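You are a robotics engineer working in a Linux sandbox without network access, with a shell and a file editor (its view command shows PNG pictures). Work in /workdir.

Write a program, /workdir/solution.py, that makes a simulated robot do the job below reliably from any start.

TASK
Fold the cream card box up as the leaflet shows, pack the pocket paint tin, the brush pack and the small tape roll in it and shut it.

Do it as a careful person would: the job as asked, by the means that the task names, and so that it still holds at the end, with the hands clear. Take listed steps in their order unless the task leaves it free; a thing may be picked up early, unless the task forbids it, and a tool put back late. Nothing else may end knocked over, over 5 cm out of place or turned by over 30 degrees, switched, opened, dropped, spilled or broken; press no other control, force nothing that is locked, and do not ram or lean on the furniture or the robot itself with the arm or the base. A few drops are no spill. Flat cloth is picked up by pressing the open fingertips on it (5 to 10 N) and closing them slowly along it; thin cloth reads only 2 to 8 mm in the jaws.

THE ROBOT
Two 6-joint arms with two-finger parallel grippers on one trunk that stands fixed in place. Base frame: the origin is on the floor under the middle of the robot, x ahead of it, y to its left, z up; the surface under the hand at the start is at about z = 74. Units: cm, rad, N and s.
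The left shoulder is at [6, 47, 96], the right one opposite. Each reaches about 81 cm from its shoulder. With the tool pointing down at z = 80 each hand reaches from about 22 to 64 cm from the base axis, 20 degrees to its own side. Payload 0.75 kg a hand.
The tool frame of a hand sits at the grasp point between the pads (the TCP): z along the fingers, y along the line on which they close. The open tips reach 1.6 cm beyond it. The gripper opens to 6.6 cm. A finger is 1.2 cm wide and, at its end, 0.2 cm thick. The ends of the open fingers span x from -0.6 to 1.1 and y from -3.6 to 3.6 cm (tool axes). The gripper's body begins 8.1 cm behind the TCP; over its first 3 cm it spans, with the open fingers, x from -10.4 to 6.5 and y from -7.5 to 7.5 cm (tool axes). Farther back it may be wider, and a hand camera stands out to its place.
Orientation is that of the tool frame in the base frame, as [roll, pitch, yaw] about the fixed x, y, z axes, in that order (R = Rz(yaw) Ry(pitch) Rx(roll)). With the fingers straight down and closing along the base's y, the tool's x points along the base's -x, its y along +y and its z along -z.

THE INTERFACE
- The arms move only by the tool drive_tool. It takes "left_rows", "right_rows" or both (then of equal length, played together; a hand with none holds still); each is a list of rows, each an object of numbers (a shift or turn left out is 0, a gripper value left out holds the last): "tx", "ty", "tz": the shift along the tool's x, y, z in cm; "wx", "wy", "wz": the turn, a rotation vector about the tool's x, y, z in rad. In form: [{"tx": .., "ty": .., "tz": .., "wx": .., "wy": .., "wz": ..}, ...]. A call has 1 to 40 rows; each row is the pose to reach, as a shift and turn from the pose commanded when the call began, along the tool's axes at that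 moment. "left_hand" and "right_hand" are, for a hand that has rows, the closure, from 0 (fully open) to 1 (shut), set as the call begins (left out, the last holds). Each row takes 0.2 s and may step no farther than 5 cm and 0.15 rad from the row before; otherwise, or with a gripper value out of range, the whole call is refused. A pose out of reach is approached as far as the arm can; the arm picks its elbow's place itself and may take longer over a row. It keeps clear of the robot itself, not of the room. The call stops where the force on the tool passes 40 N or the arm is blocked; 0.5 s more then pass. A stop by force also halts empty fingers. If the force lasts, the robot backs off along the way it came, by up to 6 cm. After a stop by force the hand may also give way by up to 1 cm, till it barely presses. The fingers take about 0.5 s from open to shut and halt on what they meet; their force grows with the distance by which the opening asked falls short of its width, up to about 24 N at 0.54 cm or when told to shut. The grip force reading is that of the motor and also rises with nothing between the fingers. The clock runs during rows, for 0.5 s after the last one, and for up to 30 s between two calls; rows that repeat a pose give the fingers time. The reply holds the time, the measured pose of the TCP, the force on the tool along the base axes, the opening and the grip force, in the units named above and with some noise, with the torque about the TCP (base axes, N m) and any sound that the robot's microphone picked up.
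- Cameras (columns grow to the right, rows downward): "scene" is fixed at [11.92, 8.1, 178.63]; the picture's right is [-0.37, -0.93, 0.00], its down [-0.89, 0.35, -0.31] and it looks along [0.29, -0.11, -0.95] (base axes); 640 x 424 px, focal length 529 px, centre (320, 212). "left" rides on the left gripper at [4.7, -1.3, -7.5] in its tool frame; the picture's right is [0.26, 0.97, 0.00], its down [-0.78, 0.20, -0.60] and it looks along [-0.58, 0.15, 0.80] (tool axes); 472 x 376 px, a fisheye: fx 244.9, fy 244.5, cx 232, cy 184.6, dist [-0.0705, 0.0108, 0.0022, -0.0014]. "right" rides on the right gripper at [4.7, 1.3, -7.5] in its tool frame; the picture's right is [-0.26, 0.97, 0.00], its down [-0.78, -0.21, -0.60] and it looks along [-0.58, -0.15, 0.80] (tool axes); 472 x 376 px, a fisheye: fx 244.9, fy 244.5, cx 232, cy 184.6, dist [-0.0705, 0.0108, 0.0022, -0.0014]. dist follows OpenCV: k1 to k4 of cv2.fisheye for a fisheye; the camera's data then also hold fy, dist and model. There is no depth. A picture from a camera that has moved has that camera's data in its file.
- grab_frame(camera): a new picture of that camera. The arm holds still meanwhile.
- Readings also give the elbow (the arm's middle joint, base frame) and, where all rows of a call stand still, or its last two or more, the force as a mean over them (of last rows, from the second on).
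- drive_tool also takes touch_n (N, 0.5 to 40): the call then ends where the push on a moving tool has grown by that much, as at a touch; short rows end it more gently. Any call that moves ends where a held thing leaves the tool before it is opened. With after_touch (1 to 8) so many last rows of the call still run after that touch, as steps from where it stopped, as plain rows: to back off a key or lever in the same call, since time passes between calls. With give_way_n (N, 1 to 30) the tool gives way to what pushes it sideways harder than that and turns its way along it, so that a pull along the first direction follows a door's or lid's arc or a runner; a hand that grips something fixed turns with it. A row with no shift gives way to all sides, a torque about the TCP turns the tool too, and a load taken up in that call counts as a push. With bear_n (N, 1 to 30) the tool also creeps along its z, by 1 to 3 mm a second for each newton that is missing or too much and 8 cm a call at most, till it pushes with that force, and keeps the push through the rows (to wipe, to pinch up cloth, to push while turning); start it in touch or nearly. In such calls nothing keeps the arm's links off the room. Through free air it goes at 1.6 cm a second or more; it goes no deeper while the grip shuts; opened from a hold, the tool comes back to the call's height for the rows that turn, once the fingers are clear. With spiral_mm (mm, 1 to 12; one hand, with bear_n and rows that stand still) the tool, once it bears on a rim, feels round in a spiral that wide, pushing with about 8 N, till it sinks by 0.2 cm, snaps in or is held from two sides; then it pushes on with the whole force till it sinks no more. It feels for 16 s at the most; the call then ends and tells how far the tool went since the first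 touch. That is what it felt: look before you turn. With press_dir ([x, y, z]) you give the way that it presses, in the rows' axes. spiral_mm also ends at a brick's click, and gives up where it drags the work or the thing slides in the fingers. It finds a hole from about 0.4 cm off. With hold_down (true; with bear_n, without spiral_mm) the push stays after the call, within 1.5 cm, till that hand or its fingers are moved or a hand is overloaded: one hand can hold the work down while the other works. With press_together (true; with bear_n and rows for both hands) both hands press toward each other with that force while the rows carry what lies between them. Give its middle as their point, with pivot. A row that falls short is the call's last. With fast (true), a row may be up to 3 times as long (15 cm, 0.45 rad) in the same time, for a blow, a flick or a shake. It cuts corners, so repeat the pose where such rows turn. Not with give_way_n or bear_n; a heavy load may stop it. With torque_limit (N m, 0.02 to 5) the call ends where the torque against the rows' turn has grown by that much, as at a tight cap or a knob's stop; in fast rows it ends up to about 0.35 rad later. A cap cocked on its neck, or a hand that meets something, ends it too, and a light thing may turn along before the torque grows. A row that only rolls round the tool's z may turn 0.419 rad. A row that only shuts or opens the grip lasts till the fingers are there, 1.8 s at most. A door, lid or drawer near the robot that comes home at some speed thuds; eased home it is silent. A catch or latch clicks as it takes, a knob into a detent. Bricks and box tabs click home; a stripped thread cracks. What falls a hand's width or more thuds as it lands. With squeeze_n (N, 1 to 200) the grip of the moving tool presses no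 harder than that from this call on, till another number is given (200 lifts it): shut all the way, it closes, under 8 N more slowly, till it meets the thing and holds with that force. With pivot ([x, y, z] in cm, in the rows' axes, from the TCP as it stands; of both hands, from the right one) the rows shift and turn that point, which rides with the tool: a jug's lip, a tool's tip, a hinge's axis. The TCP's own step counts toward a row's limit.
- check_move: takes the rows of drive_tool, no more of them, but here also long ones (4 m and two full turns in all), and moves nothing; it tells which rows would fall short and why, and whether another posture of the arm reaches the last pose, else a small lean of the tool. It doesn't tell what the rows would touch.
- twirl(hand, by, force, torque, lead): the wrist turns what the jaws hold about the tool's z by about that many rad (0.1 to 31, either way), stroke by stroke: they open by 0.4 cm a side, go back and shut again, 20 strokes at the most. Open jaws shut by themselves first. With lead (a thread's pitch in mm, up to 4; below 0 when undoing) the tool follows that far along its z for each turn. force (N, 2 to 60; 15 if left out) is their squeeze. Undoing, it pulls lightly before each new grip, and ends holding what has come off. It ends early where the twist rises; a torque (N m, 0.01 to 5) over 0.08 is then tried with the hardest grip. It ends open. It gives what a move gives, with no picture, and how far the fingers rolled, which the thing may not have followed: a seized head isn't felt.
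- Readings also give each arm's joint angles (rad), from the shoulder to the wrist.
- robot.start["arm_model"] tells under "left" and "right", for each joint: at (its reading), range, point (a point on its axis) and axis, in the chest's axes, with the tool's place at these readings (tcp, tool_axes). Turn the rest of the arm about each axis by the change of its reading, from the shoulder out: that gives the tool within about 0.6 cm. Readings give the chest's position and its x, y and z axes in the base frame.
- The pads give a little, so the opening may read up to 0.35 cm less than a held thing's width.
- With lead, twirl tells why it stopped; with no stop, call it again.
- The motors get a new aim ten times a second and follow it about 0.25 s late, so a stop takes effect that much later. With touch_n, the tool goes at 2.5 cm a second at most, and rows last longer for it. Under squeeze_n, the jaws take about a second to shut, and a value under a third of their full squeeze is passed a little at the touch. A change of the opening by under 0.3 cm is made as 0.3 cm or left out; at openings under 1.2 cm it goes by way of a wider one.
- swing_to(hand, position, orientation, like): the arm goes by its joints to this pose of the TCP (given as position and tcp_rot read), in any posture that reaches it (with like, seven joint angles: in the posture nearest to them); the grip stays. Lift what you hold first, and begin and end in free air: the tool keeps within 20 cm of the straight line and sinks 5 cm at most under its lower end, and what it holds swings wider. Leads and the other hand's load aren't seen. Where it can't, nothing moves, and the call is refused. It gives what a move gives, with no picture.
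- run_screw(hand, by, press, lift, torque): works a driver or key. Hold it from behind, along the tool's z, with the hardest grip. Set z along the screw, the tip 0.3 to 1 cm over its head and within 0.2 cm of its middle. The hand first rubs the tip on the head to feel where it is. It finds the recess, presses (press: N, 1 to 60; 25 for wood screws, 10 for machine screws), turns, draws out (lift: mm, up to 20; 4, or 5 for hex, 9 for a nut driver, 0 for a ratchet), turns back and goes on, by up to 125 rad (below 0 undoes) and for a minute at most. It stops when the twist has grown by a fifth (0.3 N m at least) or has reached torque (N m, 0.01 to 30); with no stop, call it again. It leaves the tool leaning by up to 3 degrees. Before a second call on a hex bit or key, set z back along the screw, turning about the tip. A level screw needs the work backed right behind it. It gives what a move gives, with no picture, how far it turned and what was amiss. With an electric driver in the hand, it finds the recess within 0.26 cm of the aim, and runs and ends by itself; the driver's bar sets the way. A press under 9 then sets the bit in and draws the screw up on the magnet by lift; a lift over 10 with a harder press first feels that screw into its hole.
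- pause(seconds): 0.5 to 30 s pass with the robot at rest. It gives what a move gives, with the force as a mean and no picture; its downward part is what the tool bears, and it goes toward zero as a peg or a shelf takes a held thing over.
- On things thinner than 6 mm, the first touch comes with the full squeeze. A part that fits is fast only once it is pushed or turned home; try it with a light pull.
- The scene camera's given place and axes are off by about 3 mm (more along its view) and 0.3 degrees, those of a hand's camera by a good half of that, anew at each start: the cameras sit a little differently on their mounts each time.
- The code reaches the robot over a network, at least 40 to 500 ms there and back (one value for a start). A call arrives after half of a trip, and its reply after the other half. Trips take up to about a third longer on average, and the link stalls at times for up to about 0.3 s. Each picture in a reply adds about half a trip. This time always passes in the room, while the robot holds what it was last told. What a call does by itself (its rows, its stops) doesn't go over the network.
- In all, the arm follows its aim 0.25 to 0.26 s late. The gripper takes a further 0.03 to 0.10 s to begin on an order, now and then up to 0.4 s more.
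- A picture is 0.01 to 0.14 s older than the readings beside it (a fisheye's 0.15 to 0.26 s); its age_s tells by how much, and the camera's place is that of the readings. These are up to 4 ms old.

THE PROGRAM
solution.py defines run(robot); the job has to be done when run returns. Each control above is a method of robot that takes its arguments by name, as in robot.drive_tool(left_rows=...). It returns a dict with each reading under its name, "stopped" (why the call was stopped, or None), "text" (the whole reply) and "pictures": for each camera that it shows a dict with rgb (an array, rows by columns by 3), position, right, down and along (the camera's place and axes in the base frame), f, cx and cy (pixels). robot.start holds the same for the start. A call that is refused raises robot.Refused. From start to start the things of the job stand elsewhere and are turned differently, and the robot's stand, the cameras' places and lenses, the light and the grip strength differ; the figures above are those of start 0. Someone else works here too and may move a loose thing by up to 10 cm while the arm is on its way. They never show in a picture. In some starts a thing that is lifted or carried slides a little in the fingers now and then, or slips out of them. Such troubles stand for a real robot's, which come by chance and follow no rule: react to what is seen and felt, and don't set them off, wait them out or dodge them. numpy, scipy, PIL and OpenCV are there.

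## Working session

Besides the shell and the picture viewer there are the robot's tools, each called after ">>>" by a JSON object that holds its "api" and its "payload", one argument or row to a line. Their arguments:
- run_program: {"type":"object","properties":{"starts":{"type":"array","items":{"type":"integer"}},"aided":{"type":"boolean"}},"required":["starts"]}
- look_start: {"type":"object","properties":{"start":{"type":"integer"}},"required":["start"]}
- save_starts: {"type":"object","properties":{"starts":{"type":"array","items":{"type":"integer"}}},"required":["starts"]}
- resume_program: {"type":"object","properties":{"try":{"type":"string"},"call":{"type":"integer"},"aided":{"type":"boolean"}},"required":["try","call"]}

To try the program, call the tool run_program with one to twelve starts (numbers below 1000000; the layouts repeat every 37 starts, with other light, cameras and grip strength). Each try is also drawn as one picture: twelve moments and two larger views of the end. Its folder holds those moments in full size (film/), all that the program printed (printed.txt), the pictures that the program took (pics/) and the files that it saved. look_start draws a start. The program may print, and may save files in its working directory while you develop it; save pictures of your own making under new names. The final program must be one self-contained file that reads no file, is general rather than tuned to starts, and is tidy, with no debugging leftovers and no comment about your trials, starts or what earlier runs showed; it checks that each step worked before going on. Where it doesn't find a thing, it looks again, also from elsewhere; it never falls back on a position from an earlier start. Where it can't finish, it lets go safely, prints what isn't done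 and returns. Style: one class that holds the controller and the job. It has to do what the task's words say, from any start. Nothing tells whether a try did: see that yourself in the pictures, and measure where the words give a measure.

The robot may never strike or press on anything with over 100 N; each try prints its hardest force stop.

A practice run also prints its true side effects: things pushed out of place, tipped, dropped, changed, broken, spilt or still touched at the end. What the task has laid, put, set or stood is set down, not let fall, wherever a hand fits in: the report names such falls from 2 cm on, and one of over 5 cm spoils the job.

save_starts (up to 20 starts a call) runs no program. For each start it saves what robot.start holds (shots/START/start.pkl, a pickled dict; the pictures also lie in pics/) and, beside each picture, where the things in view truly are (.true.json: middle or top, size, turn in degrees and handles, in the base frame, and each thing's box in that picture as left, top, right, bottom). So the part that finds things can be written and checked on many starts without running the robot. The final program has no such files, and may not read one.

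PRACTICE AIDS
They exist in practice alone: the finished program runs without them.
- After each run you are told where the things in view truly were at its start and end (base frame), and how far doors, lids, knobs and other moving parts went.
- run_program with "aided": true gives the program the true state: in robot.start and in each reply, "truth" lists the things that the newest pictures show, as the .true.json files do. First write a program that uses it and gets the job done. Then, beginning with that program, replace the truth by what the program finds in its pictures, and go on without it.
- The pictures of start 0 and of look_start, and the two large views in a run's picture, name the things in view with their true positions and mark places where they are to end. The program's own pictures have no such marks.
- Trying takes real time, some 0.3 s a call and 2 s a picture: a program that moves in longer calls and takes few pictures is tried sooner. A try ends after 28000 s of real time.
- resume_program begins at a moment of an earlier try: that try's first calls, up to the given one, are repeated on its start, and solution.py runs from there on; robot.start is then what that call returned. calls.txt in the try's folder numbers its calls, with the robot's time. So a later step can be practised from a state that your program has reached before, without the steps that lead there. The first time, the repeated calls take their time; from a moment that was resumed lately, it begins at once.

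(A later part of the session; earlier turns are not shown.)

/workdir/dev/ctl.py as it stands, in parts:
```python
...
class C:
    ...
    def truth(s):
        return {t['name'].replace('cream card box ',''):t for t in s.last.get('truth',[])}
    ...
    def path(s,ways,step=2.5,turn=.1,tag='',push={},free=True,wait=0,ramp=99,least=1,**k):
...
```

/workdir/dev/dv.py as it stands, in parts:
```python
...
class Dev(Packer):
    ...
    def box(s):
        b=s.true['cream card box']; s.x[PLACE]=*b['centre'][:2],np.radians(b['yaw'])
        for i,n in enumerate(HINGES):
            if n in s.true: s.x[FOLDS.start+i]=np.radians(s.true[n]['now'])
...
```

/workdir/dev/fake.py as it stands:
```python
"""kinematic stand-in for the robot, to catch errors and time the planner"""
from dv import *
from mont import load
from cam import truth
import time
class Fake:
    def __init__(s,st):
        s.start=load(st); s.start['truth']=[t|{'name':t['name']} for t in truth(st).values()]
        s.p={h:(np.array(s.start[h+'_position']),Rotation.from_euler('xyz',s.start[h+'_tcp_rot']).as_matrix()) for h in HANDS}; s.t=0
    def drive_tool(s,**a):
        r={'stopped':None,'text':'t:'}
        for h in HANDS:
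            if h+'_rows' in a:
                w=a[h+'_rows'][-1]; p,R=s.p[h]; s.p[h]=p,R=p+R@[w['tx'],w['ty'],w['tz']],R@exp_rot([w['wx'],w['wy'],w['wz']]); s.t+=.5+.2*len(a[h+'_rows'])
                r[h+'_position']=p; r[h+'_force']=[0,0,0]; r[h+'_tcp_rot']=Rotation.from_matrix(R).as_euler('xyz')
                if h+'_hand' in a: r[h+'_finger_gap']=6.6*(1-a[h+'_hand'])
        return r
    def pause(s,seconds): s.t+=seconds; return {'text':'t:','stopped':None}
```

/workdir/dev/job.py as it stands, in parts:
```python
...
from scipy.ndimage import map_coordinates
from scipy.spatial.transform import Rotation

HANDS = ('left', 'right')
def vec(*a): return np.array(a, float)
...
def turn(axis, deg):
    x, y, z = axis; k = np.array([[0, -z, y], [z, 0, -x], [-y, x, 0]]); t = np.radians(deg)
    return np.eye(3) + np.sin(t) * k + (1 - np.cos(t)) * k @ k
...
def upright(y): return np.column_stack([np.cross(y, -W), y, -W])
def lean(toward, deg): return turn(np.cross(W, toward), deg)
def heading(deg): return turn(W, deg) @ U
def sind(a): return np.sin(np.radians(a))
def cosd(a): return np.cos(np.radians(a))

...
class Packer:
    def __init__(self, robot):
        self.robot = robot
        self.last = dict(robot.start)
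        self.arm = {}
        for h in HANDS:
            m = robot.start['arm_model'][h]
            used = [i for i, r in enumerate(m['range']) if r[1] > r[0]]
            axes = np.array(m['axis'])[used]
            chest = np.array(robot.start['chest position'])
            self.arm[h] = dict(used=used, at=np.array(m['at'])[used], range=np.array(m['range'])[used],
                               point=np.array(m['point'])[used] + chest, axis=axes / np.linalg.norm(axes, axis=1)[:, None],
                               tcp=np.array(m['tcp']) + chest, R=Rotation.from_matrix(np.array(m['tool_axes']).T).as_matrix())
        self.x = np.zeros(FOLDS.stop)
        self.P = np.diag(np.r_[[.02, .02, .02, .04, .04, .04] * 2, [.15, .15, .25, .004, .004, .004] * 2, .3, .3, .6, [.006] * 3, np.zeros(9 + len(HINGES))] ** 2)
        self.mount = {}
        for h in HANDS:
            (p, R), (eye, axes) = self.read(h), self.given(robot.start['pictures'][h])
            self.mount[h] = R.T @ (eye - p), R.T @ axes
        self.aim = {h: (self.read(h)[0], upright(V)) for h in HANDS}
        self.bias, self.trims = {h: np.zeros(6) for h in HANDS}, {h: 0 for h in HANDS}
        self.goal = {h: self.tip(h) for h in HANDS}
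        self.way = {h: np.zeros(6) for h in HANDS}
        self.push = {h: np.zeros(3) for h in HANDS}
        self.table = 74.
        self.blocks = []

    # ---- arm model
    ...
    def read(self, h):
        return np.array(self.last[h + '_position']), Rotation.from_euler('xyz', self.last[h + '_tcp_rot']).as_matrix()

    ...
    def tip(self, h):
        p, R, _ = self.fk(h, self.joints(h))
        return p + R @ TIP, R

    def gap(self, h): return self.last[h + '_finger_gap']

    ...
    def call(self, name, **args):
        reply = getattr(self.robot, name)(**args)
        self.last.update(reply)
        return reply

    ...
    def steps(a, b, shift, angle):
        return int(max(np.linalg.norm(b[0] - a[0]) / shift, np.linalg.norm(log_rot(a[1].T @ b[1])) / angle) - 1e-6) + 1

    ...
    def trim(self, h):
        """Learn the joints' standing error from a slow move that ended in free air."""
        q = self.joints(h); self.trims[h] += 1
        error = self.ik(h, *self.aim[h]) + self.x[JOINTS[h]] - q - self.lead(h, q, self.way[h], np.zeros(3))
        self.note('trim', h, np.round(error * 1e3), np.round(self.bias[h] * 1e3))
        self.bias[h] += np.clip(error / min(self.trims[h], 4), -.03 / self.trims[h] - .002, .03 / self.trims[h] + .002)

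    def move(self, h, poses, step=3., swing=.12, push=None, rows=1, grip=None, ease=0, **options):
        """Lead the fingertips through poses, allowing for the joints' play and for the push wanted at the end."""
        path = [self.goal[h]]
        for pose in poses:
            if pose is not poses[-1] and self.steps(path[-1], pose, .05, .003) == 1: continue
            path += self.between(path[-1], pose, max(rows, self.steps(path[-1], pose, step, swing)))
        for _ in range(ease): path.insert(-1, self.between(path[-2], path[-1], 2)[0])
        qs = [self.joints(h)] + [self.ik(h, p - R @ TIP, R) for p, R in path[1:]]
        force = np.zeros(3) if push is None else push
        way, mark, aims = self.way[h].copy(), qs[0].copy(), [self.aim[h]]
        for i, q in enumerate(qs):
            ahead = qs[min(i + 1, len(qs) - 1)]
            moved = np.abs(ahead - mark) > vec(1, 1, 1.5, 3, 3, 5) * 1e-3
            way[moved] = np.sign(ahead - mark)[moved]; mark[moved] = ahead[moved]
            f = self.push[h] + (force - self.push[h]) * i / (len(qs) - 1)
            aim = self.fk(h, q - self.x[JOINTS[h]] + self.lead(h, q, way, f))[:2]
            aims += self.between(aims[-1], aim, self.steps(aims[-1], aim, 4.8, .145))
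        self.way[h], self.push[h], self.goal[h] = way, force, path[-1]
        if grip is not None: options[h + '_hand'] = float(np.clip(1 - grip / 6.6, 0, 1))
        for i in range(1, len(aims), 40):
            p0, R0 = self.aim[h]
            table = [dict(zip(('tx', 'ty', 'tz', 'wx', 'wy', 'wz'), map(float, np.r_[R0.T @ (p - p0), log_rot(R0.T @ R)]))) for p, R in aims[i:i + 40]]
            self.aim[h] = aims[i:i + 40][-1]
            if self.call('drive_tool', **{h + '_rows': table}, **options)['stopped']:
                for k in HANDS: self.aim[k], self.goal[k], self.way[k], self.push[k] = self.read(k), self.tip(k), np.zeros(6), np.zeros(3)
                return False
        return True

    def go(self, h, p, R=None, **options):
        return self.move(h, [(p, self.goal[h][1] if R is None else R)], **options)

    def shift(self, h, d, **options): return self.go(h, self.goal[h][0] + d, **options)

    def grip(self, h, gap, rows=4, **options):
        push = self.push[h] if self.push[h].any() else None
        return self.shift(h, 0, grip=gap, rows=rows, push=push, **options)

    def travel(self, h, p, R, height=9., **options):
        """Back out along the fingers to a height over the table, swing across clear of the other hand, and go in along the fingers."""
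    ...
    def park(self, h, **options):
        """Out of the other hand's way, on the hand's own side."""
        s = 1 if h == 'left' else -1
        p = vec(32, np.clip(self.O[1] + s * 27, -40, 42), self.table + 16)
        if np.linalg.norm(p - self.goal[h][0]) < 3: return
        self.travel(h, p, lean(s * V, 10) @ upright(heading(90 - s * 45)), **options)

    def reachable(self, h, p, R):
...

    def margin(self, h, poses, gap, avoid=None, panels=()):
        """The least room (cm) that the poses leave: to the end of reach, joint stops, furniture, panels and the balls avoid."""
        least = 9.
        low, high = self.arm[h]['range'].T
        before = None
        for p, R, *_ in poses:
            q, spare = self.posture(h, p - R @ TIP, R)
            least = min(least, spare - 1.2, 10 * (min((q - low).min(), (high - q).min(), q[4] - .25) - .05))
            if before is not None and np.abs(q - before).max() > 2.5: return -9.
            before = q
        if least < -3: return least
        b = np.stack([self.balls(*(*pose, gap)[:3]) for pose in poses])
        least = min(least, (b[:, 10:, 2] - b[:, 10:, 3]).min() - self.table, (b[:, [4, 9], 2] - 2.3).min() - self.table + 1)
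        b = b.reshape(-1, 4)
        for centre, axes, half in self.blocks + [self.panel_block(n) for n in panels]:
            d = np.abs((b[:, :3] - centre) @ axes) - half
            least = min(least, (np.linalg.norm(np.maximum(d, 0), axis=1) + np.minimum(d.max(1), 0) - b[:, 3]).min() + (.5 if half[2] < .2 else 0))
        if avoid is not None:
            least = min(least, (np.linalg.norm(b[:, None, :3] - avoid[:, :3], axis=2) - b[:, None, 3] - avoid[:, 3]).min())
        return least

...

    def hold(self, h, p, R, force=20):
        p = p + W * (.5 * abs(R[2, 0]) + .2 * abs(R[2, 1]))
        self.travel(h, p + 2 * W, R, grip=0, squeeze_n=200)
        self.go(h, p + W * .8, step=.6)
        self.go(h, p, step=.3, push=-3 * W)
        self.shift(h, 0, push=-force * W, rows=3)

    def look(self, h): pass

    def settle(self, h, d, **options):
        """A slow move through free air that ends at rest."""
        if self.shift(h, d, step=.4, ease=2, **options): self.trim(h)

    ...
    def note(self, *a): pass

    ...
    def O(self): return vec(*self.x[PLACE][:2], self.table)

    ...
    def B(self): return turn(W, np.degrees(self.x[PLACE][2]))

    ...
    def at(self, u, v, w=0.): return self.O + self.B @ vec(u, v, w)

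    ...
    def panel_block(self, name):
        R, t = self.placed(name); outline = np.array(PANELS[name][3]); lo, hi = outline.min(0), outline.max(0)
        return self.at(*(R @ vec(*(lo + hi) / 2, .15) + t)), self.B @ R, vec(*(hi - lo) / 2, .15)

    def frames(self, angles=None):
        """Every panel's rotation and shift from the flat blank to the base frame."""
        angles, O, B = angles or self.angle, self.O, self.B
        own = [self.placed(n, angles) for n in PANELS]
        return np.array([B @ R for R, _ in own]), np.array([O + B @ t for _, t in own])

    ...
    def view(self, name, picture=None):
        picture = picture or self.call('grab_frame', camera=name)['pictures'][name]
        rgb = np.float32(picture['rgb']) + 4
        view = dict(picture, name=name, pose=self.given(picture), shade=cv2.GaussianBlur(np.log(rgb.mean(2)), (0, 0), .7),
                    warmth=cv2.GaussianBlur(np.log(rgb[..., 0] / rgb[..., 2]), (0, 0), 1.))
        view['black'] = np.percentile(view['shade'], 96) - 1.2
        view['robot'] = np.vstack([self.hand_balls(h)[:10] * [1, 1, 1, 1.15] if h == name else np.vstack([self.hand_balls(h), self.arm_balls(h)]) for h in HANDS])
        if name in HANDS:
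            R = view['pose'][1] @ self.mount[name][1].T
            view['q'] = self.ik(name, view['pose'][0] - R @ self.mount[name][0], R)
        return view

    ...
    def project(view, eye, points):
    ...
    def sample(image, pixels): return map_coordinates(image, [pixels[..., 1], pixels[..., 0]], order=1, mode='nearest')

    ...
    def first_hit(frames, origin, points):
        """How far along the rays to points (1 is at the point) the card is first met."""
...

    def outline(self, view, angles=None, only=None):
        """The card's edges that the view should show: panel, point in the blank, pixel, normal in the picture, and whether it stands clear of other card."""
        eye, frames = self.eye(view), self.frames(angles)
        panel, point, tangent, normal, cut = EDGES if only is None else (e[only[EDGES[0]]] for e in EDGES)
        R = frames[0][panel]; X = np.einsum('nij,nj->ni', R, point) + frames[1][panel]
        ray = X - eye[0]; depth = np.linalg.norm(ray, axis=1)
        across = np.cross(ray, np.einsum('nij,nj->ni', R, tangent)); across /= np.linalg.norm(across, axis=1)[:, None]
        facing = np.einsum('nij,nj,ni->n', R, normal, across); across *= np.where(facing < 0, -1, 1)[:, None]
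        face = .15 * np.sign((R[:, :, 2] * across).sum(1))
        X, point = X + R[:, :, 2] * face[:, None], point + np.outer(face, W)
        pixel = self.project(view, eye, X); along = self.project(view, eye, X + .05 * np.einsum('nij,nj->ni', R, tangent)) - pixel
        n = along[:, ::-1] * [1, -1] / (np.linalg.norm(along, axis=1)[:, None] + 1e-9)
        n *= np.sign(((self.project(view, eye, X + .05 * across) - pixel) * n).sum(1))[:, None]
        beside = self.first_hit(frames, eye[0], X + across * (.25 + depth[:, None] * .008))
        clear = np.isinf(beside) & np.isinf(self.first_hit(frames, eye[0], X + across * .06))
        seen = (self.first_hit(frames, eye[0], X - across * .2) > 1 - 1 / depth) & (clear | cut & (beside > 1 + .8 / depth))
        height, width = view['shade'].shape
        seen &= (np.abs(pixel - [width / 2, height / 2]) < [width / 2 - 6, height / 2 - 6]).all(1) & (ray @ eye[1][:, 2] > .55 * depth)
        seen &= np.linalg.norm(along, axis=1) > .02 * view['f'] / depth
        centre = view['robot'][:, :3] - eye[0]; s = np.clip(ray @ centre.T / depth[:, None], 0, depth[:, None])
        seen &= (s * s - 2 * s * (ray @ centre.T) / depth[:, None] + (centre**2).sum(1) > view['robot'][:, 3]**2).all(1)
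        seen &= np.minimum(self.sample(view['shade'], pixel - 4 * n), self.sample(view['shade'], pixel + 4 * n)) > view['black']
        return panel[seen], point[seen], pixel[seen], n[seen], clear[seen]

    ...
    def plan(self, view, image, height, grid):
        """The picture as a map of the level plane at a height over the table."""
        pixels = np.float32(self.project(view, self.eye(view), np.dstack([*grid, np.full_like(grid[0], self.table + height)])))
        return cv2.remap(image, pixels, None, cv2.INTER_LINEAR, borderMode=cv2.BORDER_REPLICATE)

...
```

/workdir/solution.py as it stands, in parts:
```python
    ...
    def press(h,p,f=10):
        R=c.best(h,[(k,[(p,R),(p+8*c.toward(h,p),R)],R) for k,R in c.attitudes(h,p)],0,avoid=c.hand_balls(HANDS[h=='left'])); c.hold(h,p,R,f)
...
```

```bash
cd /workdir/dev
python3 - <<'E'
import re
s=open('p1.py').read()
s=s.replace("from scipy.spatial","from scipy.optimize import least_squares\nfrom scipy.spatial")
s=s.rstrip('\n')+'''

# the things to pack: size, and the place in the box (u, v, turn) with the spot where each is lowered
SIZES = {'brush pack': vec(10.5, 3.4, 1.6), 'paint tin': vec(9, 4.6, 1.7), 'tape roll': vec(5.1, 5.1, 1.8)}
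BERTHS = {'brush pack': (0, 5, 0), 'paint tin': (-3.1, -1.8, 90), 'tape roll': (3.4, -1.6, 0)}
def footprint(name, pose):
    """The outline on the table of a thing at pose (x, y, turn in degrees)."""
    a = np.arange(0, 360, 15)
    shape = np.column_stack([cosd(a), sind(a)] if name == 'tape roll' else [(1, -1, -1, 1), (1, 1, -1, -1)])
    return shape * SIZES[name][:2] / 2 @ turn(W, pose[2])[:2, :2].T + pose[:2]

'''
open('p1.py','w').write(s)

s=open('p2.py').read()
s=s.replace("""        self.blocks = []
""","""        self.blocks, self.items, self.load, self.heard = [], {}, None, ''
""")
s=s.replace("""        self.last.update(reply)
""","""        self.last.update(reply); self.heard += reply['text'].partition('heard')[2]
""")
s=s.replace("""            if self.call('drive_tool', **{h + '_rows': table}, **options)['stopped']:
                for k in HANDS: self.aim[k], self.goal[k], self.way[k], self.push[k] = self.read(k), self.tip(k), np.zeros(6), np.zeros(3)
                return False
        return True
""","""            stopped = self.call('drive_tool', **{h + '_rows': table}, **options)['stopped']
            if stopped:
                other = HANDS[h == 'left']; kept = self.goal[other], self.push[other]
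                for k in HANDS: self.aim[k], self.goal[k], self.way[k], self.push[k] = self.read(k), self.tip(k), np.zeros(6), np.zeros(3)
                if self.load or 'held thing' not in stopped: raise InterruptedError(stopped)
                self.move(other, [kept[0]], push=kept[1])
                return self.move(h, path[min(np.argmin([self.steps(self.goal[h], pose, .01, .001) for pose in path]) + 1, len(path) - 1):], step, swing, push, **options)
""")
s=s.replace("        if self.shift(h, d, step=.4, ease=2, **options): self.trim(h)","        self.shift(h, d, step=.4, ease=2, **options); self.trim(h)")
s=s.replace("""    def margin(self, h, poses, gap, avoid=None, panels=()):""","""    def margin(self, h, poses, gap, avoid=None, panels=(), items=()):""")
s=s.replace("self.blocks + [self.panel_block(n) for n in panels]:","self.blocks + [self.panel_block(n) for n in panels] + [self.item_block(n) for n in items]:")
s=s.replace("""        p = vec(32, np.clip(self.O[1] + s * 27, -40, 42), self.table + 16)
        if np.linalg.norm(p - self.goal[h][0]) < 3: return
        self.travel(h, p, lean(s * V, 10) @ upright(heading(90 - s * 45)), **options)
""","""        p = vec(30, np.clip(self.O[1] + 4 + s * 29, -40, 46), self.table + 17)
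        if np.linalg.norm(p - self.goal[h][0]) < 3 and self.gap(h) > 6: return
        self.travel(h, p, upright(heading(90 - s * 58)), **options)
        if self.gap(h) < 6: self.grip(h, 6.6, rows=2)
""")
i=s.index("    def hold(self"); j=s.index("    def settle(")
s=s[:i]+'''    def press(self, h, p, force):
        """Lower the shut fingers from just above p until they push on it."""
        R = self.goal[h][1]; p = p + W * (.5 * abs(R[2, 0]) + .2 * abs(R[2, 1]))
        self.go(h, p + W * 2, grip=0, squeeze_n=200, rows=3)
        self.go(h, p + W * .8, step=.6)
        self.go(h, p, step=.3, push=-3 * W)
        self.shift(h, 0, push=-force * W, rows=3)
        if self.tip(h)[0][2] > p[2] + 1: raise InterruptedError('the hand has met something else')

    def hold(self, h, p, R, force=20):
        """Hold the card down at p, after a look to see that it still lies there."""
        spot = self.B.T @ (p - self.O)
        self.travel(h, p - R[:, 2] * 7.5, R, grip=4)
        self.look(h)
        self.grip(h, 0, rows=1, squeeze_n=200)
        self.press(h, self.at(*spot), force)

'''+s[j:]
open('p2.py','w').write(s)

s=open('p3.py').read()
s=s.replace("""warmth=cv2.GaussianBlur(np.log(rgb[..., 0] / rgb[..., 2]), (0, 0), 1.))""","""warmth=cv2.GaussianBlur(np.log(rgb[..., 0] / rgb[..., 2]), (0, 0), 1.), red=cv2.GaussianBlur(np.log(rgb[..., 0] / rgb[..., 1]), (0, 0), 1.))""")
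i=s.index("        height, width = view['shade'].shape\n        seen &="); j=s.index("        seen &= np.minimum(self.sample(view['shade'], pixel - 4")
s=s[:i]+"        seen &= self.in_sight(view, X) & (np.linalg.norm(along, axis=1) > .02 * view['f'] / depth)\n"+s[j:]
s=s.replace("    def outline(self, view",'''    def in_sight(self, view, X):
        """Which of the points X lie within the picture and not behind the robot."""
        eye = self.eye(view); ray = X - eye[0]; depth = np.linalg.norm(ray, axis=1); half = np.array(view['shade'].shape[::-1]) / 2
        centre = view['robot'][:, :3] - eye[0]; along = ray @ centre.T / depth[:, None]; s = np.clip(along, 0, depth[:, None])
        return ((np.abs(self.project(view, eye, X) - half) < half - 6).all(1) & (ray @ eye[1][:, 2] > .55 * depth)
                & (s * s - 2 * s * along + (centre**2).sum(1) > view['robot'][:, 3]**2).all(1))

    def outline(self, view''')
s+='''    def table_map(self, view, xs, ys):
        """The colours (shade, warmth, redness) on a grid over the table, and where the view shows neither robot nor box."""
        X = np.dstack([*np.meshgrid(xs, ys, indexing='ij'), np.full((len(xs), len(ys)), self.table)]).reshape(-1, 3)
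        pixel = self.project(view, self.eye(view), X)
        free = self.in_sight(view, X) & np.isinf(self.first_hit(self.frames(), self.eye(view)[0], X))
        return np.column_stack([self.sample(view[k], pixel) for k in ('shade', 'warmth', 'red')]).reshape(len(xs), -1, 3), free.reshape(len(xs), -1)

    def bare(self, view):
        """The bare table's colour in a view."""
        colour, free = self.table_map(view, np.arange(self.near + 1, self.far - 1), np.arange(self.right + 1, self.right + 55))
        return np.median(colour[free], 0) if free.sum() > 20 else np.full(3, np.nan)

    def measure_table(self, views):
        """Find the table's near and right edges and the foot of the leaflet."""
        xs, ys = np.arange(6, 90, .4), np.arange(-60, 50, .4)
        votes = 0
        for view in views:
            colour, free = self.table_map(view, xs, ys); shade, warmth, _ = np.moveaxis(colour - self.bare(view), 2, 0)
            votes = votes + free * np.isfinite(shade) * np.where((np.abs(warmth) < .11) & (shade > -.65) & (shade < .27), 1., -1.)
        def rise(profile, places, low, high):
            step = np.convolve(profile, np.r_[np.linspace(.5, 1, 9), 0, -np.linspace(1, .5, 9)], 'same')
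            return places[np.where((places > low) & (places < high), step, -np.inf).argmax()]
        def rows(low, high): return votes[:, (ys > low) & (ys < high)].sum(1)
        def columns(low, high): return votes[(xs > low) & (xs < high)].sum(0)
        self.near = rise(rows(self.O[1] - 28, self.O[1] + 5), xs, 14, self.O[0] - 5)
        self.right = rise(columns(self.near + 2, self.near + 32), ys, -52, self.O[1] - 18)
        self.far = rise(-rows(self.right + 20, self.right + 50), xs, self.near + 28, self.near + 55)
        end = rise(-columns(self.far + 1, self.far + 6), ys, self.right + 3, self.right + 30)
        tilt = lean(U, 15)
        self.blocks = [(vec(self.far, end + 25, self.table) + tilt @ vec(4, 0, 16), tilt, vec(4, 25, 18)), (vec(0, 0, self.table), np.eye(3), vec(17, 70, 9))]
        self.note('table', np.round([self.near, self.right, self.far, end], 1))

    def item_block(self, name):
        x, y, yaw = self.items[name]
        return vec(x, y, self.table + SIZES[name][2] / 2), turn(W, yaw), SIZES[name] / 2

    def spot(self, view, name):
        """A thing's pose (x, y, turn), found by its colour and fitted to its silhouette; None if the view doesn't show it well."""
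        size, cell, eye = SIZES[name], .12, self.eye(view)[0]
        xs, ys = np.arange(self.near - 4, self.far + 20, cell), np.arange(self.right - 4, self.right + 66, cell)
        warmth, red = (self.plan(view, view[k], size[2], np.meshgrid(xs, ys)) - b for k, b in zip(('warmth', 'red'), self.bare(view)[1:]))
        mask = {'paint tin': warmth < -.24, 'brush pack': (red > .42) & (warmth < 1.75 * red), 'tape roll': (warmth - red > .34) & (red < .45 * (warmth - red))}[name]
        mask = cv2.morphologyEx(cv2.morphologyEx(np.uint8(mask), cv2.MORPH_OPEN, np.ones((2, 2))), cv2.MORPH_CLOSE, np.ones((9, 9)))
        ways = np.array([heading(a)[:2] for a in range(0, 360, 10)]).T
        best = .2, None
        for contour in cv2.findContours(mask, cv2.RETR_EXTERNAL, cv2.CHAIN_APPROX_NONE)[0]:
            hull = cv2.convexHull(contour)
            if not .5 < cv2.contourArea(hull) * cell**2 / (size[0] * size[1]) < 2.2: continue
            points = hull[:, 0] * cell + [xs[0], ys[0]]; reach = (points @ ways).max(0)
            rim = np.column_stack([points[(points @ ways).argmax(0)] + .3 * ways.T, np.full(36, self.table + size[2])])
            shown = self.in_sight(view, rim) & (self.first_hit(self.frames(), eye, rim) > 1)
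            if shown.sum() < 27: continue
            shrink = (eye[2] - self.table - size[2]) / (eye[2] - self.table)
            def misfit(a):
                top = footprint(name, a)
                return ((np.vstack([top, eye[:2] + (top - eye[:2]) * shrink]) @ ways).max(0) + a[3] - reach)[shown]
            fit = min((least_squares(misfit, [*points.mean(0), yaw, 0], x_scale=[1, 1, 20, 1]) for yaw in (0, 60, 120)), key=lambda f: f.cost)
            error = np.hypot(fit.fun.std(), fit.x[3] * .4)
            self.note('fit', name, view['name'], np.round(fit.x, 2), round(fit.fun.std(), 2), shown.sum()) if error > .2 else 0
            if error < best[0] and fit.x[0] > self.near - 2 and fit.x[1] > self.right - 2: best = error, fit.x[:3] * [1, 1, name != 'tape roll']
        return best[1]

'''
open('p3.py','w').write(s)
E
./mk; cat > t17.py <<'E'
from fake import *
import os
os.chdir('/tmp')
TN={'paint tin':'pocket paint tin','brush pack':'brush pack','tape roll':'small tape roll'}
for s in range(20):
    r=Fake(s); c=Dev(r); c.box(); t=truth(s); c.note=lambda *a:print('    ',*a)
    c.near,c.far,c.right=c.O[0]-12,c.O[0]+14,c.O[1]-29
    v=c.view('scene',r.start['pictures']['scene']); print(s,c.O[:2],end=''); c.measure_table([v]); m=''
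    for n in SIZES:
        p=c.spot(v,n)
        m+=f' {n[:5]} '+('None' if p is None else str(p-[*t[TN[n]]['centre'][:2],0]-[0,0,(t[TN[n]]['yaw']+180*round((p[2]-t[TN[n]]['yaw'])/180))*(n[0]!='t')]) if TN[n] in t else '?')
    print('       ',m)
E
python3 t17.py
```

```text
0 [36.5  7.1]     table [ 20.4 -27.2  60.  -11.2]
         brush [-0.17 -0.1  -0.93] paint [-0.32 -0.03 -0.18] tape  [-0.18 -0.14  0.  ]
1 [36.8 12.5]     table [ 21.2 -26.4  59.6  -9.6]
     fit brush pack scene [ 49.18 -19.97  42.61  -0.48] 0.15 36
     fit paint tin scene [ 35.54 -20.4   66.8   -0.5 ] 0.13 36
         brush None paint None tape  [0.54 0.07 0.  ]
2 [38.2 12.1]     table [ 21.2 -27.2  61.2  -8.8]
         brush [ 0.67 -0.45 -0.55] paint [ 0.65 -0.44  0.19] tape  [ 0.66 -0.44  0.  ]
3 [38.8 17.7]     table [ 28.  -21.2  59.2 -17.6]
         brush None paint None tape  None
4 [44.3  5.4]     table [ 21.2 -27.2  59.6  -8.4]
         brush [ 0.45 -0.22 -1.05] paint [ 0.38 -0.27 -1.55] tape  [ 0.52 -0.19  0.  ]
5 [45.4 14.1]     table [ 26.  -21.6  65.2  -6. ]
         brush None paint None tape  None
6 [44.6  6.9]     table [ 25.6 -26.8  65.6 -12.4]
         brush [ 0.57  0.12 -0.19] paint [0.48 0.15 1.13] tape  [0.57 0.1  0.  ]
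7 [40.8 24.9]     table [ 20.4 -16.8  60.   -1.6]
         brush [-0.02  0.19  1.06] paint None tape  [-0.07  0.2   0.  ]
8 [38.8  5.5]     table [ 20.4 -26.4  60.  -12.4]
         brush [-0.22  0.74 -0.46] paint [-0.24  0.72 -0.15] tape  [-0.21  0.66  0.  ]
9 [45.7 14.8]     table [ 25.2 -21.6  63.2  -6.4]
         brush None paint [ 0.1  -0.04 -0.03] tape  [0.19 0.02 0.  ]
10 [44.5 18.7]     table [ 30.  -21.6  70.   -7.6]
     fit brush pack scene [ 49.61  -8.75 -83.52  -0.46] 0.18 28
         brush None paint [-0.02  0.16 -0.65] tape  [0.07 0.17 0.  ]
11 [44.7 10.7]     table [ 20.8 -26.8  61.2  -5.2]
         brush [ 0.43  0.11 -1.41] paint [ 0.44  0.2  -0.86] tape  [0.54 0.13 0.  ]
12 [38.9 -4.8]     table [ 20.4 -36.8  60.  -23.6]
         brush [-0.33 -0.22 -0.68] paint None tape  [-0.25 -0.23  0.  ]
13 [39.9  2. ]     table [ 20.4 -36.   59.2 -20.4]
         brush [-0.42  0.86  0.78] paint [-0.56  0.86  0.95] tape  [-0.47  0.8   0.  ]
14 [37.8 10.7]     table [ 21.2 -27.2  60.4 -12.4]
         brush None paint [ 0.73 -0.09  0.75] tape  [ 0.84 -0.11  0.  ]
15 [43.4 24.2]     table [ 26.4 -14.8  66.8  -3.2]
     fit tape roll scene [ 32.54 -17.12 119.55  -0.11] 0.2 36
         brush [ 1.29  0.54 -0.15] paint [1.3  0.44 0.64] tape  None
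16 [35.1  8.8]     table [ 20.8 -32.4  60.  -16.4]
         brush [ 0.33 -0.51  0.42] paint [ 0.38 -0.5  -0.73] tape  [ 0.36 -0.43  0.  ]
17 [39.6 13.9]     table [ 20.8 -27.2  59.6 -11.6]
         brush [ 0.65 -0.25  0.73] paint [ 0.6  -0.05 -0.37] tape  [ 0.63 -0.25  0.  ]
18 [41.6  3.2]     table [ 25.2 -33.2  65.2  -4.8]
         brush None paint None tape  None
19 [44.6  8.3]     table [ 31.2 -32.4  70.4 -16.4]
         brush [ 0.8  -0.49 -0.59] paint [ 0.87 -0.58  0.9 ] tape  [ 0.84 -0.47  0.  ]
```

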